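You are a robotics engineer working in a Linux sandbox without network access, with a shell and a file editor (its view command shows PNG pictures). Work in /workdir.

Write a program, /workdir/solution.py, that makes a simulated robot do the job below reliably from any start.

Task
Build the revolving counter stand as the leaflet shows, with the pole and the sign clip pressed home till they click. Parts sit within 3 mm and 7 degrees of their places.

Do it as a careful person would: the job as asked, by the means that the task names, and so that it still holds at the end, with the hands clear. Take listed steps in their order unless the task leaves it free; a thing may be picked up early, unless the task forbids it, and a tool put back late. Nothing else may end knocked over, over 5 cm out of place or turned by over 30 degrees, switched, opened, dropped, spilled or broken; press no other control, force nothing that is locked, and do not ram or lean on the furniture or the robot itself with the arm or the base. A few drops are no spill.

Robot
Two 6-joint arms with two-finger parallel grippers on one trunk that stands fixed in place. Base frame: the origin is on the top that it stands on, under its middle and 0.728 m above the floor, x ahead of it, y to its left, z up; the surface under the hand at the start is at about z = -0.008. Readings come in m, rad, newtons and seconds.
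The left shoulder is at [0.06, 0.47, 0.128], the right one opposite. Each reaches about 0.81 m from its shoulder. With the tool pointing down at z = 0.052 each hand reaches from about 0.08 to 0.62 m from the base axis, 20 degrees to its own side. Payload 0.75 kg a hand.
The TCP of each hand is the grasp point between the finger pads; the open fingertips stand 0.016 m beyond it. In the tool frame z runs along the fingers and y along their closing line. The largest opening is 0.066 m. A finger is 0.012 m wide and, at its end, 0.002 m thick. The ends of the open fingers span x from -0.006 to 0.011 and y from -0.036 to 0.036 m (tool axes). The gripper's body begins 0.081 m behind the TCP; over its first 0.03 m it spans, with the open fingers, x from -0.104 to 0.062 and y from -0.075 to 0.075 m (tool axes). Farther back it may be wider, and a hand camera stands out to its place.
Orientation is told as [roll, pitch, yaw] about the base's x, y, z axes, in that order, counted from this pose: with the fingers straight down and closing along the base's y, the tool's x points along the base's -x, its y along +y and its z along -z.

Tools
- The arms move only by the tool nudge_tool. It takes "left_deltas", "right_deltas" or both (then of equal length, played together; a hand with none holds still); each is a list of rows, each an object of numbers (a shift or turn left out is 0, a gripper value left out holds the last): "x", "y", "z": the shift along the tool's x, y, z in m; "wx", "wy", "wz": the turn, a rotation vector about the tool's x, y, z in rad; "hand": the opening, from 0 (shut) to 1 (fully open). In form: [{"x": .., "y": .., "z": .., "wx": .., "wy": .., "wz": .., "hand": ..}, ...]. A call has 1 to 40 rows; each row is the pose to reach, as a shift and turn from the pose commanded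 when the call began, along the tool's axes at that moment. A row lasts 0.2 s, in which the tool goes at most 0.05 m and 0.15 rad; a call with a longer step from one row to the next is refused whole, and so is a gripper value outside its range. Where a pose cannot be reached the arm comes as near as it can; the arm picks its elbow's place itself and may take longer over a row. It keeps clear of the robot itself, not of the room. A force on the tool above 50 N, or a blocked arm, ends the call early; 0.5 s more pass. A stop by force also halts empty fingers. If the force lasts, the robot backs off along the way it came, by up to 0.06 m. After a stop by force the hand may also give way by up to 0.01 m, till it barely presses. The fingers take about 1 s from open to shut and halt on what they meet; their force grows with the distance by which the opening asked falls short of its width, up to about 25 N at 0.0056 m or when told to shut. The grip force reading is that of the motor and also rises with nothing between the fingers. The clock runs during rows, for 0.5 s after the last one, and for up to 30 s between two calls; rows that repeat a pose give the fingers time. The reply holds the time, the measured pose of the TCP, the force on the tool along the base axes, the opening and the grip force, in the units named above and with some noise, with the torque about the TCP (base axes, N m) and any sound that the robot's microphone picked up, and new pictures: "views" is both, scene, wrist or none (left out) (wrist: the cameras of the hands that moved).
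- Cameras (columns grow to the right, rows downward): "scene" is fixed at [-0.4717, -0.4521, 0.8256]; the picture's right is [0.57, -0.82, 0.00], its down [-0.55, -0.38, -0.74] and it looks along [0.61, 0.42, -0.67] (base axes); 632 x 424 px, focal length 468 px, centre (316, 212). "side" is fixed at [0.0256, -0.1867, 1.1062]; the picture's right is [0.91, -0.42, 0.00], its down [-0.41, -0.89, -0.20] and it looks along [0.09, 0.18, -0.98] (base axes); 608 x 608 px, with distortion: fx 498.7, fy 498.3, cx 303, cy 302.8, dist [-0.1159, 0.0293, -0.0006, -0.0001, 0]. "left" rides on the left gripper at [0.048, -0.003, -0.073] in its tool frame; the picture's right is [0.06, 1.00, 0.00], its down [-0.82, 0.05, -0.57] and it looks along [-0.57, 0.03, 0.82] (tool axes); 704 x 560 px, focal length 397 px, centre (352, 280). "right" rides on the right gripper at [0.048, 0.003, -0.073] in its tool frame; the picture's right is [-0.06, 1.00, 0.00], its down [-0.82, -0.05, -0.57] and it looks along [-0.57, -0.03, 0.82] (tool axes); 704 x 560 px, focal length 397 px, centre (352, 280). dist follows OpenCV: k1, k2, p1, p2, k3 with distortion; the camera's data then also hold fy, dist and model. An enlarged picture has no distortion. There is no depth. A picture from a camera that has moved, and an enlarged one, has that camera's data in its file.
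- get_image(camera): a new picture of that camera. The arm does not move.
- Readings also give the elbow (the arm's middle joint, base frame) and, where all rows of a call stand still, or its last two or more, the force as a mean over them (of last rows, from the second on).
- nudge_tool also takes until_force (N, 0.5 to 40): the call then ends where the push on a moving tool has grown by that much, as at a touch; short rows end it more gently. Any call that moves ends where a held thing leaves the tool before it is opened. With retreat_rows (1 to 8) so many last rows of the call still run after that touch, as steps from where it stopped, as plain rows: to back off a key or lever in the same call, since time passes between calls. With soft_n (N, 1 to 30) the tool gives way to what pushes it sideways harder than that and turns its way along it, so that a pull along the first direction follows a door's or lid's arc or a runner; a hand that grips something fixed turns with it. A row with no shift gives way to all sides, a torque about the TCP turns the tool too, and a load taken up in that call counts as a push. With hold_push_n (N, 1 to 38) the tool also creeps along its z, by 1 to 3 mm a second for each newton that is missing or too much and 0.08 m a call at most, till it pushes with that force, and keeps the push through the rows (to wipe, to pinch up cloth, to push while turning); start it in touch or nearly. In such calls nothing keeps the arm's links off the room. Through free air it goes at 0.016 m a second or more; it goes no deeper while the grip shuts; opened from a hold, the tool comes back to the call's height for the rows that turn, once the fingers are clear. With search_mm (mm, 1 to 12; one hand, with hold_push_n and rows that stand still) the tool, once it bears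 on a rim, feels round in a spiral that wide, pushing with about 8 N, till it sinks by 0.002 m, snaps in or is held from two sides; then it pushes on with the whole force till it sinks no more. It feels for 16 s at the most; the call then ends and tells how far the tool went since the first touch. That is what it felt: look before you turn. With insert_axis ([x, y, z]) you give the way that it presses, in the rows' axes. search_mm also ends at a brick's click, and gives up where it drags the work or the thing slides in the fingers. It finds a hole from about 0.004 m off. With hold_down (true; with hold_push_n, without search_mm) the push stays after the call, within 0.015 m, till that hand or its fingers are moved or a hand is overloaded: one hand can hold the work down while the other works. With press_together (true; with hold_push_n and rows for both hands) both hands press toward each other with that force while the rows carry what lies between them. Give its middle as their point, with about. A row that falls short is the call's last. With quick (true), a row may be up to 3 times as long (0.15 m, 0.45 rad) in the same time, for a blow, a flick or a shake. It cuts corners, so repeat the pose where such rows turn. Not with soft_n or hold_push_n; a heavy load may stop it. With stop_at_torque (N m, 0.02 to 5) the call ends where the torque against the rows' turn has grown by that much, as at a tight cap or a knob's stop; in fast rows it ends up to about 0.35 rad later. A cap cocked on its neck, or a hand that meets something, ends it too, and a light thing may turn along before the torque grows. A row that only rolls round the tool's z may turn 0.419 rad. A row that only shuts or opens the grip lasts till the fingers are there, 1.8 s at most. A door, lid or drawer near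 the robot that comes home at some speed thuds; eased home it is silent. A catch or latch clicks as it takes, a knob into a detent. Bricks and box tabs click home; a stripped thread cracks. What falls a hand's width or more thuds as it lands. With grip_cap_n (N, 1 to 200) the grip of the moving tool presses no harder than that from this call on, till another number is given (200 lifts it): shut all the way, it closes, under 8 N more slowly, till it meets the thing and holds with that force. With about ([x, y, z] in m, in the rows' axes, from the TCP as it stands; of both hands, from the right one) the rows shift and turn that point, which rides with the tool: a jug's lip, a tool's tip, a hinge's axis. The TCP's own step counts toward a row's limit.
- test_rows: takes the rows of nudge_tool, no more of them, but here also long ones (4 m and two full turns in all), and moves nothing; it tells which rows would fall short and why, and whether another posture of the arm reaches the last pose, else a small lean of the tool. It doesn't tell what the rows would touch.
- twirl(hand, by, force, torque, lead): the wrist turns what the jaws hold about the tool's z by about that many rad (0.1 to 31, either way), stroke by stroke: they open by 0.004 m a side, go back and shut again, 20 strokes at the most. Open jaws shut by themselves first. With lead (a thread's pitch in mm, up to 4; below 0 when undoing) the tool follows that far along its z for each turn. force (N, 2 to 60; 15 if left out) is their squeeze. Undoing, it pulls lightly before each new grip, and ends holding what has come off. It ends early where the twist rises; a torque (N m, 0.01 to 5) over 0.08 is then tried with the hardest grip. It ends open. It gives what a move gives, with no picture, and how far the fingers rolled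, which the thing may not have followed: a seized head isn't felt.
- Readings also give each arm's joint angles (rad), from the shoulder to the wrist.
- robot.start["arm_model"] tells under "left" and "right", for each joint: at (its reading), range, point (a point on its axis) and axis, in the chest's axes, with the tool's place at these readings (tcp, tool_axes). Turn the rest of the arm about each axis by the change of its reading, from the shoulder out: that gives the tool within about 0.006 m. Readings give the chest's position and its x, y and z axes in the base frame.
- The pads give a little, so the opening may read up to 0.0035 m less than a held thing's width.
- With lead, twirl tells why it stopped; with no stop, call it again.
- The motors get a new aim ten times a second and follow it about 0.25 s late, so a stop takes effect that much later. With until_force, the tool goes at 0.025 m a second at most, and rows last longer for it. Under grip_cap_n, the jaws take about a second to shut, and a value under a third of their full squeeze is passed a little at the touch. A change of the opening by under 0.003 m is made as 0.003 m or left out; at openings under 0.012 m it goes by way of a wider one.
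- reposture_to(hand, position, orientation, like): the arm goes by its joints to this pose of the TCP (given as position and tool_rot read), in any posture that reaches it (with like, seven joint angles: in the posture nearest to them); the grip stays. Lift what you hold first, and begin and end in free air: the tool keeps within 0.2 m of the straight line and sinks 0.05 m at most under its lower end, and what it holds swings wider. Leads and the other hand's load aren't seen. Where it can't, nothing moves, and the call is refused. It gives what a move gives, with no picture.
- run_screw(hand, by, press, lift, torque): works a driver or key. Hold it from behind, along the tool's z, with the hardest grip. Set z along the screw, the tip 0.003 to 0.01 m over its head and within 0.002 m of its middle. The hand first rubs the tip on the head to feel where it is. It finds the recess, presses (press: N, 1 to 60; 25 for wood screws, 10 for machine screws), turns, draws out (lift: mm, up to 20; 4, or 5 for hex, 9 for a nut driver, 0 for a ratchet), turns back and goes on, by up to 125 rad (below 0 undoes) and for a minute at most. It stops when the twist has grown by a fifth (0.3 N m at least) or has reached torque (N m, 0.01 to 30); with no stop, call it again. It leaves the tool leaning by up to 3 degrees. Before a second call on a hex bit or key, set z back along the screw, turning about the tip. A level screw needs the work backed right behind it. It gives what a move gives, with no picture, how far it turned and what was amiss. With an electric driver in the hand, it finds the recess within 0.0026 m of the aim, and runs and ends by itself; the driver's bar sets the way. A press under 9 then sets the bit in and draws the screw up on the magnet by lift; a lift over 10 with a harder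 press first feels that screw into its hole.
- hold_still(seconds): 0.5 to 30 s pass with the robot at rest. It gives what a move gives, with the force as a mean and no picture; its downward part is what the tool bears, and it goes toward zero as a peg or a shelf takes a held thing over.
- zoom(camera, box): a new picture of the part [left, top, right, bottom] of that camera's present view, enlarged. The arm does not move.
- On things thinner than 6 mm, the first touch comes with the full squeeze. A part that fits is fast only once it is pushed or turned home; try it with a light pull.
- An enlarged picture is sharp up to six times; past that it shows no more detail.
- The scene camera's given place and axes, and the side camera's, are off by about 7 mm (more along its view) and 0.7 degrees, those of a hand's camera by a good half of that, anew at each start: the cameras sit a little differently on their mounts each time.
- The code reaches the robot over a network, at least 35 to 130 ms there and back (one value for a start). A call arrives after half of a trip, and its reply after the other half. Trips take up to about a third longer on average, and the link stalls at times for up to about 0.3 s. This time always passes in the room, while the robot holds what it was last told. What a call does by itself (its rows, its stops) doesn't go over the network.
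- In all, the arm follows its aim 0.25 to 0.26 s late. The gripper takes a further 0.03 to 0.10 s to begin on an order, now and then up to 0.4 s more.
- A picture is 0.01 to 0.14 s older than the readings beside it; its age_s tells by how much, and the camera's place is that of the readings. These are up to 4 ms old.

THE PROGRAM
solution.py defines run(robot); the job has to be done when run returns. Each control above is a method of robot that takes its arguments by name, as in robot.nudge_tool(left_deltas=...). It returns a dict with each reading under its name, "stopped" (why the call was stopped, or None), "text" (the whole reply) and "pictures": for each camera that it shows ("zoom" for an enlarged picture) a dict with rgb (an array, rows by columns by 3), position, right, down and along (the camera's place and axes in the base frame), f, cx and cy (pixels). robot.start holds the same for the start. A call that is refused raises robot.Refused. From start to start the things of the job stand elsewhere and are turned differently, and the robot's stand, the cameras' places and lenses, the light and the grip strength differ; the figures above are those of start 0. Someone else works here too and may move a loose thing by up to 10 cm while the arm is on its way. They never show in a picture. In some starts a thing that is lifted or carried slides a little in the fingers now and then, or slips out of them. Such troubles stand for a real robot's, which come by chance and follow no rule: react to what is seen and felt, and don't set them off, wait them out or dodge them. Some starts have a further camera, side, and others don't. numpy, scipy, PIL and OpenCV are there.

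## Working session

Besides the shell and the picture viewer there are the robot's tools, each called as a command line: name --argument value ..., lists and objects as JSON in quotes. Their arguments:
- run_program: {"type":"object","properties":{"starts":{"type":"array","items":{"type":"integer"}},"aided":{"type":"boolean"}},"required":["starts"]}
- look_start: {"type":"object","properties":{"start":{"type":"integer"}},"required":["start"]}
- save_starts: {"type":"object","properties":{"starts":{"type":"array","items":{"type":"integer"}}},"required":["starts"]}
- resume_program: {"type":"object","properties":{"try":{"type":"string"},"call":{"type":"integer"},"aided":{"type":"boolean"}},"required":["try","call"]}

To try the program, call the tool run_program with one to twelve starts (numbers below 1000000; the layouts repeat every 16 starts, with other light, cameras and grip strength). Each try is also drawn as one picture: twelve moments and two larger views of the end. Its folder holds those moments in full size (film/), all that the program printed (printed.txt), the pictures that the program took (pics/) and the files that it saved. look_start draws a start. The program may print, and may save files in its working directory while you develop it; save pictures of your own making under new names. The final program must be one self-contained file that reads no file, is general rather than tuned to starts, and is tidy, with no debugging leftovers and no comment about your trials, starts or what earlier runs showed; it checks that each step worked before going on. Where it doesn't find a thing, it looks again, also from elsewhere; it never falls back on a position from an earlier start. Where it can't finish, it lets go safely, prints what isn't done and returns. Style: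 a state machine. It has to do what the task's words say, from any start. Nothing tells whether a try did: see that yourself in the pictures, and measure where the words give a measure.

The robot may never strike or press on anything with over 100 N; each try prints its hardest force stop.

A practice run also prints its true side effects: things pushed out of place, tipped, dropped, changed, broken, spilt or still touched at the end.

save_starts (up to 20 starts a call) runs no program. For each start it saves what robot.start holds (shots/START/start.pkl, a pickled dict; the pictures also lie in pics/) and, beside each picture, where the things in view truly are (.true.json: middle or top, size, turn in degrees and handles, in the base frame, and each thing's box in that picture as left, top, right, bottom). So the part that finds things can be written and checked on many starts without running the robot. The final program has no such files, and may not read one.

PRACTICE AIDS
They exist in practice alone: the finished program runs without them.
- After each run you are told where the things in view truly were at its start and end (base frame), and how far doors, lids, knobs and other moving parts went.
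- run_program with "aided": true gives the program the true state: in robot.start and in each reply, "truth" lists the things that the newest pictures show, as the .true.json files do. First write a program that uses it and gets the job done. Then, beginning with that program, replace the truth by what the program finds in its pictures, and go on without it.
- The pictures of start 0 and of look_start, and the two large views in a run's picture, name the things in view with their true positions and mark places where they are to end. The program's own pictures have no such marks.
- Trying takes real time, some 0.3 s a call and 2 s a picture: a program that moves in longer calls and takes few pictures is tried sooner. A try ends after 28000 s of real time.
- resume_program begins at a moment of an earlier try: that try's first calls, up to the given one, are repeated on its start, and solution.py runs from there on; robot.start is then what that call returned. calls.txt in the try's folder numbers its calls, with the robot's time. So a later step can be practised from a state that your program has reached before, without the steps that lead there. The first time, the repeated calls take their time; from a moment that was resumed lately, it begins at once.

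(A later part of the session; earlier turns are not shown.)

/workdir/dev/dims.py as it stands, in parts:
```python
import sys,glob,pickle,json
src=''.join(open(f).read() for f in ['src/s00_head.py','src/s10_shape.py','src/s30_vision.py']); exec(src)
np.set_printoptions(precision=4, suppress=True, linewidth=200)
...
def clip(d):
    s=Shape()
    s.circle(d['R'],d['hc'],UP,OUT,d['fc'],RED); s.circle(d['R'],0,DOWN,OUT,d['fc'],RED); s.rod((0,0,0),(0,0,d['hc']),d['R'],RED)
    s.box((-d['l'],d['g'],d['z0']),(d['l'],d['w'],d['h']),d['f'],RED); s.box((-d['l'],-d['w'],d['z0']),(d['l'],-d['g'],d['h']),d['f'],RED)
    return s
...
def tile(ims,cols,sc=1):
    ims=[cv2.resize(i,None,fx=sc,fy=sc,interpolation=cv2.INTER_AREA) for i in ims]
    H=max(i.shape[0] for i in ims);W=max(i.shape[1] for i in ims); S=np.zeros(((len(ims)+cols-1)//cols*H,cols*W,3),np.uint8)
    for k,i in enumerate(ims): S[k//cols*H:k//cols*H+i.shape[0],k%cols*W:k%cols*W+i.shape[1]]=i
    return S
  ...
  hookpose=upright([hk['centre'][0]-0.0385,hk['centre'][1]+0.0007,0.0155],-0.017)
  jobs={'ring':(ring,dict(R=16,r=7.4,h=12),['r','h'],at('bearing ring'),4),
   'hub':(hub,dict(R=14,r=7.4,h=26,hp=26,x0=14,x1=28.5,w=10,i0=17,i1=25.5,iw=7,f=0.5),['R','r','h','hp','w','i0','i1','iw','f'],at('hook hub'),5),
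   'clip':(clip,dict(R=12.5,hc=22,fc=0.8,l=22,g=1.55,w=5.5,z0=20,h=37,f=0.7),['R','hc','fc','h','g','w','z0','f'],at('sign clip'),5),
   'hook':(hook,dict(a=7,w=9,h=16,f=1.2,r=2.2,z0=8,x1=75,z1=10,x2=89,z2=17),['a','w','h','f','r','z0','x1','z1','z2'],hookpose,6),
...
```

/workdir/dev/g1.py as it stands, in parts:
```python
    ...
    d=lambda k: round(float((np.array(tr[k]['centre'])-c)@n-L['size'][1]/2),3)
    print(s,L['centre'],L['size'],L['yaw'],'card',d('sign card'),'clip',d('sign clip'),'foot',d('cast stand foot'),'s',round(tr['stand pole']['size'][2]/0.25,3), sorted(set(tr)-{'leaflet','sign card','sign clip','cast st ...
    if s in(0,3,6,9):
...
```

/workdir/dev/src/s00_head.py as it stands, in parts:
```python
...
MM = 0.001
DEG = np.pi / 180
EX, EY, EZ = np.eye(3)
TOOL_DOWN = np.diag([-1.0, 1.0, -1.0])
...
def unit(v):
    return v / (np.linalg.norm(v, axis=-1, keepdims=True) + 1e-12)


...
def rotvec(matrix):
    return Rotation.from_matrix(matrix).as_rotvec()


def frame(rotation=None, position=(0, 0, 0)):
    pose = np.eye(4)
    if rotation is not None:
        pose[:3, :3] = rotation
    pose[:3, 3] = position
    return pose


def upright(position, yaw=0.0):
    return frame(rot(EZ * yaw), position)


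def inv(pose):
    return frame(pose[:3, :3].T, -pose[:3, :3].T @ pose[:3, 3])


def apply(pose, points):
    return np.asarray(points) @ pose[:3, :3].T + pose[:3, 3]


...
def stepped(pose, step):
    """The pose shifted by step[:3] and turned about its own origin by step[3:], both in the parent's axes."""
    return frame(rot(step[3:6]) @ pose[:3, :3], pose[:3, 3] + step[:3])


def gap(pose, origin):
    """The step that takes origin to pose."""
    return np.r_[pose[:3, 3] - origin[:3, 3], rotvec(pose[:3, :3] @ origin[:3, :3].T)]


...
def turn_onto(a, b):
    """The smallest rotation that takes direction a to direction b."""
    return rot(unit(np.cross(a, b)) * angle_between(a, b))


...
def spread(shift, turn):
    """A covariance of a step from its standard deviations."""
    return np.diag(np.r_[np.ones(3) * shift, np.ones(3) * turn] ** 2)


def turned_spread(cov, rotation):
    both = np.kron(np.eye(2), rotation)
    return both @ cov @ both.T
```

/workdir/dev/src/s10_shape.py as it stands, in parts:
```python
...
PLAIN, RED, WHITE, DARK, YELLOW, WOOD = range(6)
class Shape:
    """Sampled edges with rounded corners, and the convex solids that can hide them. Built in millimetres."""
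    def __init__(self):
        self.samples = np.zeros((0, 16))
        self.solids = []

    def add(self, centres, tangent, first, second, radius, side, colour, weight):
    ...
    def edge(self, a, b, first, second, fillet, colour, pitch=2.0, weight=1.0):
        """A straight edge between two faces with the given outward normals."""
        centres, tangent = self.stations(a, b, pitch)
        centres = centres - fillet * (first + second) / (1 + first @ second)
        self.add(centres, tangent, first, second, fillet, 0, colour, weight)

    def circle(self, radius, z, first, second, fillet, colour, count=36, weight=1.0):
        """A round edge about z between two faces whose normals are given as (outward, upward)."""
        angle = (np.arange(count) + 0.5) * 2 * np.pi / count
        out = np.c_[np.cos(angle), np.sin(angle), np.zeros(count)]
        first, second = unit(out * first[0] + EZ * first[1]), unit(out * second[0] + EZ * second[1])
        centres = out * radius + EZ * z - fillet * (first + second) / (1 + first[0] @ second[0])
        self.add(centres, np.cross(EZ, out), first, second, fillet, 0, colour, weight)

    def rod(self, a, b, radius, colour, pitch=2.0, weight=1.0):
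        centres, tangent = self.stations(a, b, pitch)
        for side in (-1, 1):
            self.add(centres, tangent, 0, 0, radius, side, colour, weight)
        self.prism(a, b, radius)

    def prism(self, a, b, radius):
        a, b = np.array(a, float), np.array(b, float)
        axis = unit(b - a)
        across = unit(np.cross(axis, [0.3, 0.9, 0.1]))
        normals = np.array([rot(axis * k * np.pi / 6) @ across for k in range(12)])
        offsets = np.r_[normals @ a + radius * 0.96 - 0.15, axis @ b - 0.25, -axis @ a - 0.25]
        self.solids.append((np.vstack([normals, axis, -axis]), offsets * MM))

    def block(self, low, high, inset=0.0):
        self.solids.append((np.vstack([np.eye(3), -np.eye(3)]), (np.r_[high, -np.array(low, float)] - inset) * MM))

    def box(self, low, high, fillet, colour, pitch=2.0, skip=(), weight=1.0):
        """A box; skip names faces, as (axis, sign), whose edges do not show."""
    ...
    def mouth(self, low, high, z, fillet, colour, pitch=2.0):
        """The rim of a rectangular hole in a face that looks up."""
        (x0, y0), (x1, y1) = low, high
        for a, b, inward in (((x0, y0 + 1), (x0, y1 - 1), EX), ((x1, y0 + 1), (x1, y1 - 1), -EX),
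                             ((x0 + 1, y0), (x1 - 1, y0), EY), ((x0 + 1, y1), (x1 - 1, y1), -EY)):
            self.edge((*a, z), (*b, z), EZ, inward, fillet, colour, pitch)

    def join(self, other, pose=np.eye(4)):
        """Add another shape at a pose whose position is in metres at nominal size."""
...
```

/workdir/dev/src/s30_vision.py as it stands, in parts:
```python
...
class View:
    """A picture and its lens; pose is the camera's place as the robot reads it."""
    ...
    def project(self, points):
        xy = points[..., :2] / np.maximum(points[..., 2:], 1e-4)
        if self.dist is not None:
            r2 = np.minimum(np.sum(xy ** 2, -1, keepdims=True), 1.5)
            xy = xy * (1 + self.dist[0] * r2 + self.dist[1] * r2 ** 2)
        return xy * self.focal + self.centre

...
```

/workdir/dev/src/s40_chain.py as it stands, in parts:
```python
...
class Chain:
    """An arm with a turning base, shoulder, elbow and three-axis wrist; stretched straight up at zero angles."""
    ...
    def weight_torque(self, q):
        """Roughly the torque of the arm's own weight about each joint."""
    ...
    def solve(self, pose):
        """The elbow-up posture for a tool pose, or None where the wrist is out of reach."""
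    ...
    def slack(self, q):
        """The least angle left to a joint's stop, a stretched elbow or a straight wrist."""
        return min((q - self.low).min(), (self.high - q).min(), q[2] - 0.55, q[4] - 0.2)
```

View /workdir/dev/m.png

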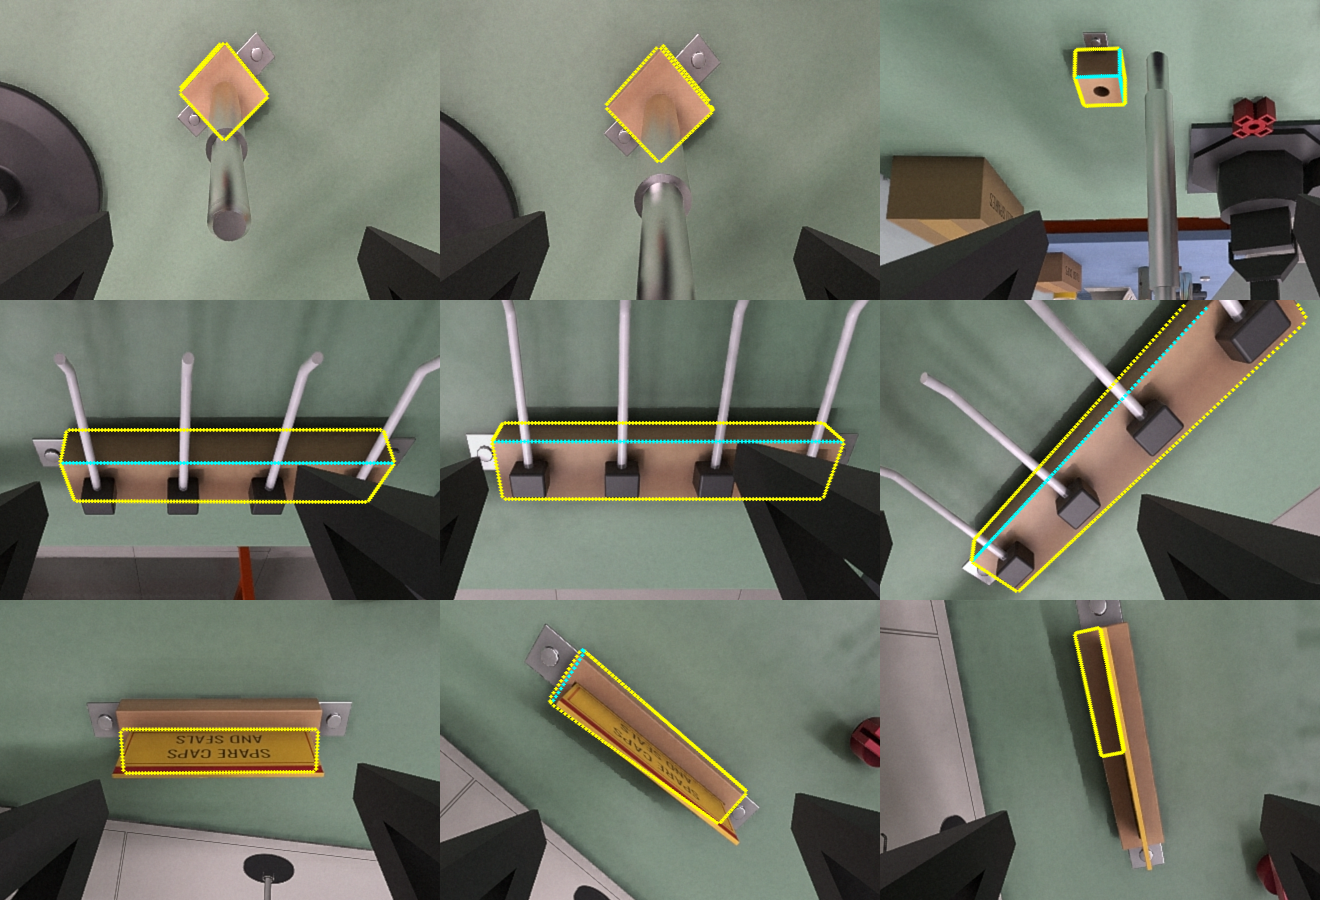

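```bash
cd /workdir/dev/src; cat > s20_parts.py <<'EOF'


# ---------------------------------------------------------------- the parts, in millimetres at nominal size

UP, DOWN, OUT, IN = (0, 1), (0, -1), (1, 0), (-1, 0)
BOSS_TOP, SPIGOT, SHOULDER, POLE_TOP = 50.0, 32.0, 167.0, 250.0
RING_HEIGHT, HUB_HEIGHT, POCKET, TANG = 12.0, 26.0, 21.2, 17.8
CLIP_BORE, SLOT_FLOOR, CLIP_TOP, CARD_HEIGHT = 17.0, 22.4, 37.2, 65.8


def foot_shape():
    shape = Shape()
    shape.circle(85, 11, (0.2, 1), OUT, 2, DARK, 72)
    shape.circle(85, 0, DOWN, OUT, 0, DARK, 72)
    shape.prism((0, 0, 0), (0, 0, 11), 85)
    shape.circle(8.7, BOSS_TOP, UP, IN, 0.3, DARK)
    shape.circle(17.2, BOSS_TOP, UP, OUT, 1.2, DARK)
    shape.rod((0, 0, 28), (0, 0, BOSS_TOP), 17.2, DARK)
    return shape


def pole_shape():
    shape = Shape()
    shape.rod((0, 0, 2.5), (0, 0, SPIGOT), 8, PLAIN)
    shape.rod((0, 0, SPIGOT), (0, 0, SHOULDER), 10, PLAIN, 5, 0.5)
    shape.rod((0, 0, SHOULDER), (0, 0, POLE_TOP - 2.5), 7, PLAIN, 3, 0.7)
    shape.circle(8, 2.2, (1, -0.8), OUT, 0, PLAIN, 24)
    shape.circle(10, SPIGOT, DOWN, OUT, 0, PLAIN, 24, 0.5)
    shape.circle(10, SHOULDER, UP, OUT, 0, PLAIN, 36)
    shape.circle(5.2, POLE_TOP, UP, (1, 0.6), 0, PLAIN, 36)
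    return shape


def ring_shape():
    shape = Shape()
    shape.circle(16, RING_HEIGHT, UP, OUT, 0, WHITE)
    shape.circle(16, 0, DOWN, OUT, 0, WHITE)
    shape.circle(7.45, RING_HEIGHT, UP, IN, 0, WHITE, 24)
    shape.rod((0, 0, 0), (0, 0, RING_HEIGHT), 16, WHITE)
    return shape


def hub_shape():
    shape, pocket = Shape(), Shape()
    shape.circle(7.45, HUB_HEIGHT, UP, IN, 0, RED, 24)
    shape.prism((0, 0, 0), (0, 0, HUB_HEIGHT), 15)
    pocket.box((12, -10.4, 0), (28.5, 10.4, HUB_HEIGHT), 0.75, RED, skip=[(0, -1)])
    pocket.mouth((16.8, -7.43), (25.55, 7.43), HUB_HEIGHT, 0.75, RED)
    for k in range(4):
        shape.join(pocket, upright((0, 0, 0), k * np.pi / 2))
    return shape


def hook_shape():
    shape, cap = Shape(), Shape()
    bend, tip = np.array([79, 0, 9.4]), np.array([90.2, 0, 19.4])
    shape.box((-7.05, -9, 0), (7.05, 9, 18), 1.5, DARK)
    shape.box((-3.95, -6.95, -TANG), (3.95, 6.95, 0), 0.9, DARK, skip=[(2, 1)])
    shape.rod((8, 0, 9.4), bend - 2 * EX, 2.22, WHITE, 3)
    shape.rod(bend + 2 * unit(tip - bend), tip, 2.22, WHITE, 1.5)
    cap.circle(2.22, 0, UP, OUT, 0, WHITE, 12)
    return shape.join(cap, frame(turn_onto(EZ, tip - bend), tip * MM))


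def clip_shape():
    shape = Shape()
    shape.circle(12.42, 20.3, UP, OUT, 1.5, RED)
    shape.circle(12.42, 0, DOWN, OUT, 0, RED)
    shape.circle(8.3, 0, DOWN, (-1, -1), 0, RED)
    shape.rod((0, 0, 0), (0, 0, 20.3), 12.42, RED)
    shape.box((-22, -5.5, 19.6), (22, 5.5, CLIP_TOP), 0.8, RED, skip=[(2, 1)])
    shape.solids.pop()
    shape.block((-22, -5.5, 19.6), (22, 5.5, SLOT_FLOOR), 0.45)
    for low, high in ((1.52, 5.5), (-5.5, -1.52)):
        cheek = Shape()
        cheek.box((-22, low, SLOT_FLOOR), (22, high, CLIP_TOP), 0.8, RED, skip=[(2, -1)])
        cheek.samples = cheek.samples[(np.abs(cheek.samples[:, 5]) < 0.5) | (np.abs(cheek.samples[:, 1]) < 3.5 * MM)]
        shape.join(cheek)
    return shape


def card_shape():
    shape = Shape()
    shape.box((-55, -1.26, 0), (55, 1.26, CARD_HEIGHT), 0.1, YELLOW, 3)
    for side in (-1, 1):
        shape.edge((-53, side * 1.26, 58), (53, side * 1.26, 58), EY * side, EY * side, 0, YELLOW, 3)
    return shape


def block_shape():
    shape = Shape()
    shape.box((-22.3, -22.3, 0), (22.3, 22.3, 33), 0.8, WOOD)
    return shape


def finger_shape(opening):
    """The edges of both fingers that the hand's own camera sees against the room, and the fingers' bulk."""
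    shape = Shape()
    for side in (-1, 1):
        inner = opening / MM / 2 + 0.15

        def corner(near, outer, back):
            return np.array([8.38 + 0.205 * back if near else -1.52 - 0.352 * back,
                             side * (inner + (1.84 + 0.425 * back if outer else 0.095 * back)), 16 - back])

        faces = np.array([[0, -side, -0.095], [0, side, 0.425], [1, 0, 0.205], [-1, 0, 0.352], [0, 0, 1]])
        inward, outward, near, far, _ = unit(faces)
        shape.edge(corner(1, 1, 0.5), corner(1, 1, 30), near, outward, 0, DARK, 1)
        shape.edge(corner(0, 0, 0.5), corner(0, 0, 40), far, inward, 0, DARK, 1.5)
        shape.edge(corner(0, 0, 0), corner(1, 0, 0), EZ, inward, 0, DARK, 0.7)
        shape.screens.append((faces, (np.sum(faces * [corner(0, 0, 0), corner(0, 1, 0), corner(1, 0, 0),
                                                      corner(0, 0, 0), corner(0, 0, 0)], 1) + 0.8) * MM))
        carrier = Shape()
        carrier.block((-25, min(side * (inner + 9), side * (inner + 75)), -90),
                      (19, max(side * (inner + 9), side * (inner + 75)), -38))
        shape.screens += carrier.solids
    return shape


class Kind:
    """What is known of one sort of thing.

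    paint, mark: the colour to look for, and the point in the middle of that colour
    period: the turn about its z after which it looks the same, 0 for any turn
    bulk: rounded boxes that enclose it, as (centre, half sizes, radius)
    """

    def __init__(self, name, shape, paint, mark, period, bulk):
        self.name, self.shape, self.paint, self.mark, self.period = name, shape, paint, np.array(mark) * MM, period
        self.bulk = [(np.array(centre) * MM, np.array(half) * MM, radius * MM) for centre, half, radius in bulk]
        self.size = np.linalg.norm(np.ptp(shape.samples[:, :3], axis=0))


FOOT = Kind("foot", foot_shape(), DARK, (0, 0, 18), 0,
            [((0, 0, 0), (72, 30, 0), 14), ((0, 0, 0), (30, 72, 0), 14), ((0, 0, 0), (55, 55, 0), 14),
             ((0, 0, 12), (25, 25, 0), 14), ((0, 0, 30), (0, 0, 8), 19)])
POLE = Kind("pole", pole_shape(), PLAIN, (0, 0, 125), 0, [((0, 0, 125), (0, 0, 116), 10)])
RING = Kind("bearing ring", ring_shape(), WHITE, (0, 0, 9), 0, [((0, 0, 6), (9, 9, 0), 7)])
HUB = Kind("hub", hub_shape(), RED, (0, 0, 18), np.pi / 2,
           [((0, 0, 13), (25, 7, 9), 4), ((0, 0, 13), (7, 25, 9), 4)])
HOOK = Kind("hook", hook_shape(), WHITE, (49, 0, 10), 2 * np.pi,
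            [((0, 0, 0), (3, 5, 14), 4), ((43, 0, 9.4), (36, 0, 0), 3), ((85, 0, 15), (3, 0, 3), 4)])
CLIP = Kind("sign clip", clip_shape(), RED, (0, 0, 24), np.pi,
            [((0, 0, 10), (5, 5, 3), 8), ((0, 0, 28), (18, 1, 5), 5)])
CARD = Kind("sign card", card_shape(), YELLOW, (0, 0, 36), np.pi, [((0, 0, 33), (53, 0, 31), 2.5)])
BLOCK = Kind("pole's block", block_shape(), WOOD, (0, 0, 27), np.pi / 2, [((0, 0, 16), (21, 21, 16), 2)])
EOF
python3 - <<'EOF'
s=open('s10_shape.py').read()
s=s.replace("        self.solids = []\n","        self.solids, self.screens = [], []\n")
open('s10_shape.py','w').write(s)
EOF
cat > s50_belief.py <<'EOF'


# ---------------------------------------------------------------- what the robot believes

class Belief:
    """One Kalman filter over the things' poses, their common scale, the joints' errors and the cameras' mounts."""

    def __init__(self):
        self.cov, self.members = np.zeros((1, 1)) + 0.05 ** 2, []
        self.scale = 1.0

    def enrol(self, member, size):
        count = len(self.cov)
        self.cov = np.pad(self.cov, (0, size))
        self.members.append(member)
        return slice(count, count + size)

    def reset(self, slot, cov):
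        self.cov[slot, :] = self.cov[:, slot] = 0
        self.cov[slot, slot] = cov

    def relation(self, node, other):
        """The node's pose in the frame of another, and how that pose changes with the state."""
        pose, base = node.pose, other.pose
        slope = np.kron(np.eye(2), base[:3, :3].T) @ (node.motion(pose[:3, 3]) - other.motion(pose[:3, 3]))
        return inv(base) @ pose, slope

    def doubt(self, node, other):
        slope = self.relation(node, other)[1]
        return slope @ self.cov @ slope.T

    def expected(self, node, camera, scale):
        """Where a shape drawn at the given scale would seem to be; None stands for a thing of fixed size."""
        pose, slope = self.relation(node, camera)
        if scale is not None:
            pose[:3, 3] *= scale / self.scale
            slope[:3, 0] -= pose[:3, 3]
        return pose, slope

    def weigh(self, node, camera, scale, fit):
        """A fit as information and pull, tempered by what a model of edges cannot know."""
        pose, slope = self.expected(node, camera, scale)
        ray, distance = unit(pose[:3, 3]), np.linalg.norm(pose[:3, 3])
        floor = spread(0.05 * MM + 0.0006 * distance, 0.25 * DEG)
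        floor[:3, :3] += np.outer(ray, ray) * (0.004 * distance) ** 2
        temper = np.linalg.inv(6 * np.eye(6) + fit.info @ floor)
        return slope, temper @ fit.info, temper @ (fit.info @ gap(fit.pose, pose) + fit.pull)

    def surprise(self, node, camera, scale, fit):
        """About how many standard deviations the fit lies from what was expected."""
        slope, info, pull = self.weigh(node, camera, scale, fit)
        cov = slope @ self.cov @ slope.T
        miss = np.linalg.solve(np.eye(6) + info @ cov, pull)
        return float(np.sqrt(max(miss @ cov @ miss, 0)))

    def update(self, node, camera, scale, fit):
        prior, total = self.cov, np.zeros(len(self.cov))
        for _ in range(3):
            slope, info, pull = self.weigh(node, camera, scale, fit)
            gain = prior @ slope.T @ np.linalg.inv(np.eye(6) + info @ slope @ prior @ slope.T)
            change = gain @ (pull + info @ slope @ total) - total
            total += change
            self.scale *= 1 + change[0]
            for member in self.members:
                member.correct(change[member.slot])
        cov = prior - gain @ info @ slope @ prior
        self.cov = (cov + cov.T) / 2


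class Node:
    """A pose, estimated relative to what carries it."""

    def __init__(self, belief, parent, local, cov, kind=None):
        self.belief, self.kind, self.slot = belief, kind, belief.enrol(self, 6)
        self.attach(parent, local, cov)

    def attach(self, parent, local, cov):
        self.parent, self.local = parent, local
        self.belief.reset(self.slot, cov)

    def loosen(self, shift, turn):
        self.belief.cov[self.slot, self.slot] += spread(shift, turn)

    def correct(self, change):
        self.local = stepped(self.local, change)

    @property
    def pose(self):
        return self.local if self.parent is None else self.parent.pose @ self.local

    def motion(self, point):
        """How a point that rides on this node moves, and how the node turns, with the filter's state."""
        if self.parent is None:
            slope, axes = np.zeros((6, len(self.belief.cov))), np.eye(3)
        else:
            slope, axes = self.parent.motion(point), self.parent.pose[:3, :3]
        slope[:, self.slot] = np.block([[axes, np.cross(axes.T, point - self.pose[:3, 3]).T],
                                        [np.zeros((3, 3)), axes]])
        return slope
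EOF
cat > s55_arm.py <<'EOF'


# ---------------------------------------------------------------- driving a soft arm

FULL_OPENING = 0.066
SLIP = np.array([2.6, 4.0, 4.5, 7.5, 6.0, 4.5]) * 1e-3
SCATTER = np.array([1.2, 2.0, 2.0, 2.0, 2.2, 2.0]) * 1e-3
STIFFNESS = np.array([270.0, 270.0, 230.0, 70.0, 110.0, 35.0])
PLAY = np.array([1.0, 1.2, 1.2, 2.0, 2.0, 2.5]) * 1e-3


class Setback(Exception):
    """A step did not work out."""


class Arm:
    """One arm. Postures are the links' true angles: the motors' readings plus errors that the filter learns."""

    def __init__(self, robot, side, belief):
        self.robot, self.side, self.belief, self.chain = robot, side, belief, Chain(robot.start, side)
        self.slot, self.terms = belief.enrol(self, 18), np.zeros((3, 6))
        belief.reset(self.slot, np.diag(np.r_[np.full(6, 1.8 * DEG), np.array([0, 1.5, 1.5, 12, 12, 0]) * 1e-3,
                                              PLAY] ** 2))
        self.motors = self.command = self.held = None
        self.learned, self.sounds = np.zeros((3, 6)), ""
        self.read(robot.start)
        mount = inv(self.chain.pose(self.motors)) @ View(robot.start["pictures"][side]).pose
        self.camera = Node(belief, self, mount, turned_spread(spread(np.array([2.5, 2.5, 5]) * MM, 0.3 * DEG),
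                                                              mount[:3, :3]))

    # the arm as a member of the filter

    def errors(self, q):
        return self.terms[0] + self.terms[1] * self.chain.weight_torque(q) + self.terms[2]

    def correct(self, change):
        self.terms += change.reshape(3, 6)

    @property
    def posture(self):
        return self.motors + self.errors(self.motors)

    @property
    def pose(self):
        return self.chain.pose(self.posture)

    def motion(self, point):
        slope, jacobian = np.zeros((6, len(self.belief.cov))), self.chain.jacobian(self.posture, point)
        slope[:, self.slot] = np.hstack([jacobian, jacobian * self.chain.weight_torque(self.motors), jacobian])
        return slope

    def read(self, reply):
        """Take in a reply: the coarse joint readings are refined by the finer reading of the tool's pose."""
        side = self.side
        q = np.array(reply[side + "_joint angles"])[self.chain.slots] * self.chain.signs
        told = frame(Rotation.from_euler("xyz", reply[side + "_tool_rot"]).as_matrix() @ TOOL_DOWN,
                     reply[side + "_position"])
        pose, trust = self.chain.pose(q), np.array([5, 5, 5, 0.5, 0.5, 0.5]) ** 2
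        jacobian = self.chain.jacobian(q, pose[:3, 3])
        q = q + np.linalg.solve(jacobian.T * trust @ jacobian + np.eye(6), jacobian.T * trust @ gap(told, pose))
        if self.motors is not None:
            kept = np.exp(-np.abs(q - self.motors).sum() / 1.5)
            play = slice(self.slot.stop - 6, self.slot.stop)
            self.terms[2] *= kept
            self.belief.cov[play, :] *= kept
            self.belief.cov[:, play] *= kept
            self.belief.cov[play, play] += np.diag(PLAY ** 2) * (1 - kept ** 2)
        self.motors, self.opening = q, reply[side + "_width"]
        self.force = np.array(reply[side + "_contact_force"])
        self.sounds += " ".join(line for line in reply["text"].splitlines() if "sound" in line)

    # moving

    def lag(self, q, way):
        """How far a motor's aim must lead for it to come to rest at q, moving the given way (or not at all)."""
        torque = self.chain.weight_torque(q)
        sag = np.array([0, -2.86, -1.47, -7.5, -2.6, 0]) * torque
        friction = np.array([2.9, 7.55, 6.24, 2.6, 5.4, 3.7]) + np.array([0, 1.37, 0.4, 0, 0, 0]) * np.abs(torque)
        return (sag + way * friction) * 1e-3 + self.learned[way.astype(int), np.arange(6)]

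    def synchronise(self):
        """Give the motors an aim that is known, right where the arm stands."""
        command = self.motors + self.lag(self.motors, np.zeros(6))
        pose, like = self.chain.pose(command), np.zeros(7)
        like[self.chain.slots] = command * self.chain.signs
        turn = Rotation.from_matrix(pose[:3, :3] @ TOOL_DOWN).as_euler("xyz")
        self.read(self.robot.reposture_to(hand=self.side, position=pose[:3, 3].tolist(), orientation=turn.tolist(),
                                          like=like.tolist()))
        self.command = command

    def send(self, commands, opening=None):
        """Play aims for the motors, one a row, with rows put in where a step would be too long."""
        queue = []
        for before, after in zip([self.command] + list(commands), commands):
            step = gap(self.chain.pose(after), self.chain.pose(before))
            count = int(max(np.linalg.norm(step[:3]) / 0.045, np.linalg.norm(step[3:]) / 0.135)) + 1
            queue += list(np.linspace(before, after, count + 1)[1:])
        while queue:
            origin, rows = inv(self.chain.pose(self.command)), []
            while queue and len(rows) < 40:
                step = gap(origin @ self.chain.pose(queue[0]), np.eye(4))
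                if np.linalg.norm(step[3:]) > 2.8:
                    break
                rows.append(dict(zip(("x", "y", "z", "wx", "wy", "wz"), step.tolist())))
                if opening is not None:
                    rows[-1]["hand"] = min(opening / FULL_OPENING, 1.0)
                last = queue.pop(0)
            reply = self.robot.nudge_tool(**{self.side + "_deltas": rows})
            self.read(reply)
            self.command = last
            if reply["stopped"]:
                self.command = self.motors
                raise Setback("the " + self.side + " arm was " + reply["stopped"])

    def learn(self, way, before):
        rest = self.command - self.motors - self.lag(self.motors, way)
        stuck = np.abs(self.motors - before) < 1.2e-3
        change = np.clip(np.where(stuck, way * 1e-3, 0.3 * rest), -2e-3, 2e-3) * np.abs(way)
        self.learned[way.astype(int), np.arange(6)] += change
        self.learned[1:] = np.clip(self.learned[1:], -8e-3, 8e-3)
        self.learned[0] = self.learned[1:].mean(0)

    def follow(self, postures, opening=None, free=True):
        """Go through postures, one a row, leading each joint by its friction."""
        before = anchor = self.motors
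        way, commands = np.zeros(6), []
        for posture in postures:
            q = posture - self.errors(posture - self.terms[0])
            going = (np.abs(q - anchor) > 0.6 * SLIP) | ((q - anchor) * way > 0)
            way, anchor = np.where(going, np.sign(q - anchor), way), np.where(going, q, anchor)
            commands.append(anchor + self.lag(q, way))
        self.send(commands, opening)
        if free:
            self.learn(way * (np.abs(anchor - before) > 3 * SLIP), before)

    def travel(self, corners, opening=None, pace=0.032):
        """Go through postures along straight lines in the joints, easing in and out."""
        corners = [self.posture] + list(corners)
        dense = np.vstack([np.linspace(a, b, 25)[:-1] for a, b in zip(corners, corners[1:])] + [corners[-1]])
        steps = np.diff(dense, axis=0)
        axes, _, _, tcp = self.chain.links(dense)
        turns = np.linalg.norm(np.diff(axes[5], axis=0), axis=(1, 2)) / np.sqrt(2)
        effort = np.max([np.linalg.norm(np.diff(tcp, axis=0), axis=1) / pace, turns / 0.12,
                         np.abs(steps).max(1) / 0.16], 0)
        clock = np.r_[0, np.cumsum(effort + 1e-9)]
        count = int(clock[-1]) + 3
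        rate = np.minimum(np.minimum(np.arange(count) + 1, count - np.arange(count)), 3)
        times = np.cumsum(rate) / rate.sum() * clock[-1]
        self.follow(np.array([np.interp(times, clock, column) for column in dense.T]).T, opening)

    def reach(self, pose):
        posture = self.chain.solve(pose)
        if posture is None or self.chain.slack(posture) < -0.1:
            raise Setback("a pose is out of the " + self.side + " arm's reach")
        return posture

    def glide(self, goal, pace=0.012, opening=None, free=True):
        """Take the tool to a pose along a straight line."""
        start = self.pose
        step = gap(goal, start)
        count = int(max(np.linalg.norm(step[:3]) / pace, np.linalg.norm(step[3:]) / 0.1)) + 1
        self.follow([self.reach(stepped(start, step * k / count)) for k in range(1, count + 1)], opening, free)

    def miss(self, goal, point):
        """The step that a point on the tool, and the tool's turn, still have to make."""
        pose = self.pose
        return np.r_[apply(goal, point) - apply(pose, point), rotvec(goal[:3, :3] @ pose[:3, :3].T)]

    def nudge(self, goal, point, tolerance, push=0.0, free=True):
        """One small step toward a pose. Joints break loose in jumps, so only those move that are worth the risk."""
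        q, where = self.motors, apply(self.pose, point)
        jacobian = self.chain.jacobian(self.posture, where)
        scaled, miss = jacobian / tolerance[:, None], self.miss(goal, point) / tolerance
        best, lowest = None, np.inf
        for code in range(1, 64):
            chosen = np.array([code >> k & 1 for k in range(6)], bool)
            step, loose = np.zeros(6), chosen.copy()
            while loose.any():
                step[loose] = 0
                step[loose] = np.linalg.solve(scaled[:, loose].T @ scaled[:, loose] + 900 * np.eye(loose.sum()),
                                              scaled[:, loose].T @ (miss - scaled @ step))
                k = np.argmin(np.where(loose, np.abs(step) / SLIP, np.inf))
                if abs(step[k]) >= SLIP[k]:
                    break
                step[k], loose[k] = np.copysign(SLIP[k], step[k]), False
            cost = np.sum((miss - scaled @ step) ** 2) + 0.5 * np.sum((scaled * SCATTER * chosen) ** 2)
            if cost < lowest:
                best, lowest = step, cost
        load = jacobian[:3].T @ (-EZ * push) / STIFFNESS
        way = np.sign(np.where((best == 0) & (np.abs(load) > SLIP), load, best))
        self.send([q + best + self.lag(q + best, way) + load])
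        if free:
            self.learn(way, q)

    def settle(self, goal, point, tolerance, tries=8):
        """Nudge until the pose is met within the tolerances, which widen a little with each try."""
        for k in range(tries):
            if np.abs(self.miss(goal, point) / tolerance).max() < 1 + 0.6 * k / tries:
                return
            self.nudge(goal, point, tolerance)

    def fingers(self, opening):
        self.send([self.command], opening)
EOF
cat > s60_plan.py <<'EOF'


# ---------------------------------------------------------------- keeping clear

def lump(pose, centre, half, radius):
    """A rounded box as an obstacle."""
    return pose[:3, :3], apply(pose, centre), np.array(half, float), radius


def bar(a, b, radius):
    a, b = np.array(a, float), np.array(b, float)
    return lump(frame(turn_onto(EZ, b - a), (a + b) / 2), (0, 0, 0), EZ * np.linalg.norm(b - a) / 2, radius)


def hand_balls(opening):
    """Balls (x, y, z, radius) that enclose the gripper in the tool's frame; the last four are the fingertips."""
    balls = [(0, 0, -200, 42), (0, 0, -165, 38), (0, 0, -130, 38), (-78, 0, -108, 33), (-42, 0, -115, 33),
             (51, 0, -80, 14), (32, 0, -100, 24), (0, 50, -100, 28), (0, -50, -100, 28)]
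    for back, radius in ((76, 24), (50, 17), (30, 12), (15, 8), (4, 5)):
        balls += [(3.4 - 0.07 * back, side * (opening / MM / 2 + 1 + 0.26 * back), 16 - back, radius)
                  for side in (-1, 1)]
    return np.array(balls) * MM


def load_balls(kind, local, scale):
    """Balls that enclose a held thing, in the tool's frame."""
    balls = []
    for centre, half, radius in kind.bulk:
        spans = [np.linspace(-h, h, 1 + int(np.ceil(2 * h / 0.024))) if h > 0.004 else [0] for h in half]
        points = centre + np.stack(np.meshgrid(*spans), -1).reshape(-1, 3)
        balls.append(np.c_[apply(local, points * scale), np.full(len(points), radius + 0.002)])
    return np.vstack(balls)


def arm_balls(chain, postures, balls):
    """The centres of the balls of the arm's links and of the given ones on the tool, and all their radii."""
    axes, elbow, wrist, tcp = chain.links(postures)
    links = [elbow + (wrist - elbow) * share for share in (0, 0.2, 0.4, 0.6, 0.8)] + [(elbow + chain.shoulder) / 2]
    centres = np.concatenate([np.stack(links, -2), tcp[..., None, :] + balls[:, :3] @ np.swapaxes(axes[5], -1, -2)], -2)
    return centres, np.r_[0.05, 0.04, 0.035, 0.04, 0.04, 0.04, balls[:, 3]]


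class Space:
    """The room as one arm has to keep clear of it, with given balls on its tool."""

    def __init__(self, chain, balls, obstacles, floor):
        self.chain, self.balls, self.obstacles, self.floor = chain, balls, obstacles, floor

    def clearance(self, postures):
        centres, radii = arm_balls(self.chain, np.asarray(postures), self.balls)
        least = centres[..., 2] - self.floor
        for axes, centre, half, radius in self.obstacles:
            beyond = np.maximum(np.abs((centres - centre) @ axes) - half, 0)
            least = np.minimum(least, np.sqrt(np.einsum("...i,...i", beyond, beyond)) - radius)
        return (least - radii).min(-1)

    def route(self, start, goal, margin=0.025):
        """Postures to pass on a clear way to the goal: the shortest of many tried, with up to two corners."""
        ends = np.clip(self.clearance([start, goal]) - 0.003, None, margin)
        weights = np.array([0.4, 0.4, 0.35, 0.1, 0.15, 0.05])
        random = np.random.default_rng(2)

        def shortfall(routes, samples):
            shares = np.linspace(0, 1, samples)[:, None]
            postures = routes[:, :-1, None] * (1 - shares) + routes[:, 1:, None] * shares
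            needed = np.minimum(ends[0] + 0.25 * np.linalg.norm((postures - start) * weights, axis=-1),
                                ends[1] + 0.25 * np.linalg.norm((postures - goal) * weights, axis=-1))
            return (np.minimum(needed, margin) - self.clearance(postures)).max((1, 2))

        for shares, width in (([], 0), ([0.5], 0.2), ([0.25, 0.75], 0.2), ([0.15, 0.85], 0.35), ([0.1, 0.9], 0.6)):
            count = 400 if shares else 1
            corners = (start + np.outer(shares, goal - start)
                       + random.standard_normal((count, len(shares), 6)) * width * [0.8, 1, 1, 0.5, 0.8, 0.5])
            corners = np.clip(corners, np.maximum(self.chain.low + 0.08, [-9, -9, 0.6, -9, 0.25, -9]),
                              self.chain.high - 0.08)
            routes = np.concatenate([np.tile(start, (count, 1, 1)), corners, np.tile(goal, (count, 1, 1))], 1)
            routes = routes[np.argsort(np.linalg.norm(np.diff(routes, axis=1) * weights, axis=2).sum(1))]
            for batch in np.array_split(routes, 1 + count // 50):
                for route in batch[shortfall(batch, 7) < 0]:
                    if shortfall(route[None], 60)[0] < 0:
                        return route[1:]
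        raise Setback("no clear way was found")
EOF
cd ..; cat > g3.py <<'EOF'
import pickle,glob
exec(''.join(open(f).read() for f in sorted(glob.glob('src/s[0-6]*.py'))))
from dims import tile
ims=[]
for s,cam,box in((0,'scene',None),(5,'scene',None),(9,'scene',None),(13,'scene',None)):
    st=pickle.load(open(f'../shots/{s}/start.pkl','rb')); v=View(st['pictures'][cam]); im=cv2.resize(v.rgb[...,::-1],None,fx=1.25,fy=1.25)
    def ball(c,r,col):
        p=apply(inv(v.pose),c); u=v.project(p)*1.25; cv2.circle(im,(int(u[0]),int(u[1])),int(r*v.focal[0]/p[2]*1.25),col,1)
    for h in('left','right'):
        k=Chain(st,h); q=np.array(st[h+'_joint angles'])[k.slots]*k.signs
        for c,r in zip(*arm_balls(k,q,hand_balls(0.066))): ball(c,r,(0,255,255))
        for c,r in (([0,0,-0.09],0.075),([0,0,0],0.05)): ball(k.shoulder+c,r,(255,255,0))
    for t in np.linspace(0,1,8): ball(np.array([0.005,0,0.05])*(1-t)+np.array([-0.134,0,0.51])*t,0.022,(255,0,255))
    ball(np.array([0,0,0.02]),0.055,(255,0,255))
    ims.append(im)
cv2.imwrite('m.png',tile(ims,2))
EOF
python3 g3.py
```

```text
(no output)
```

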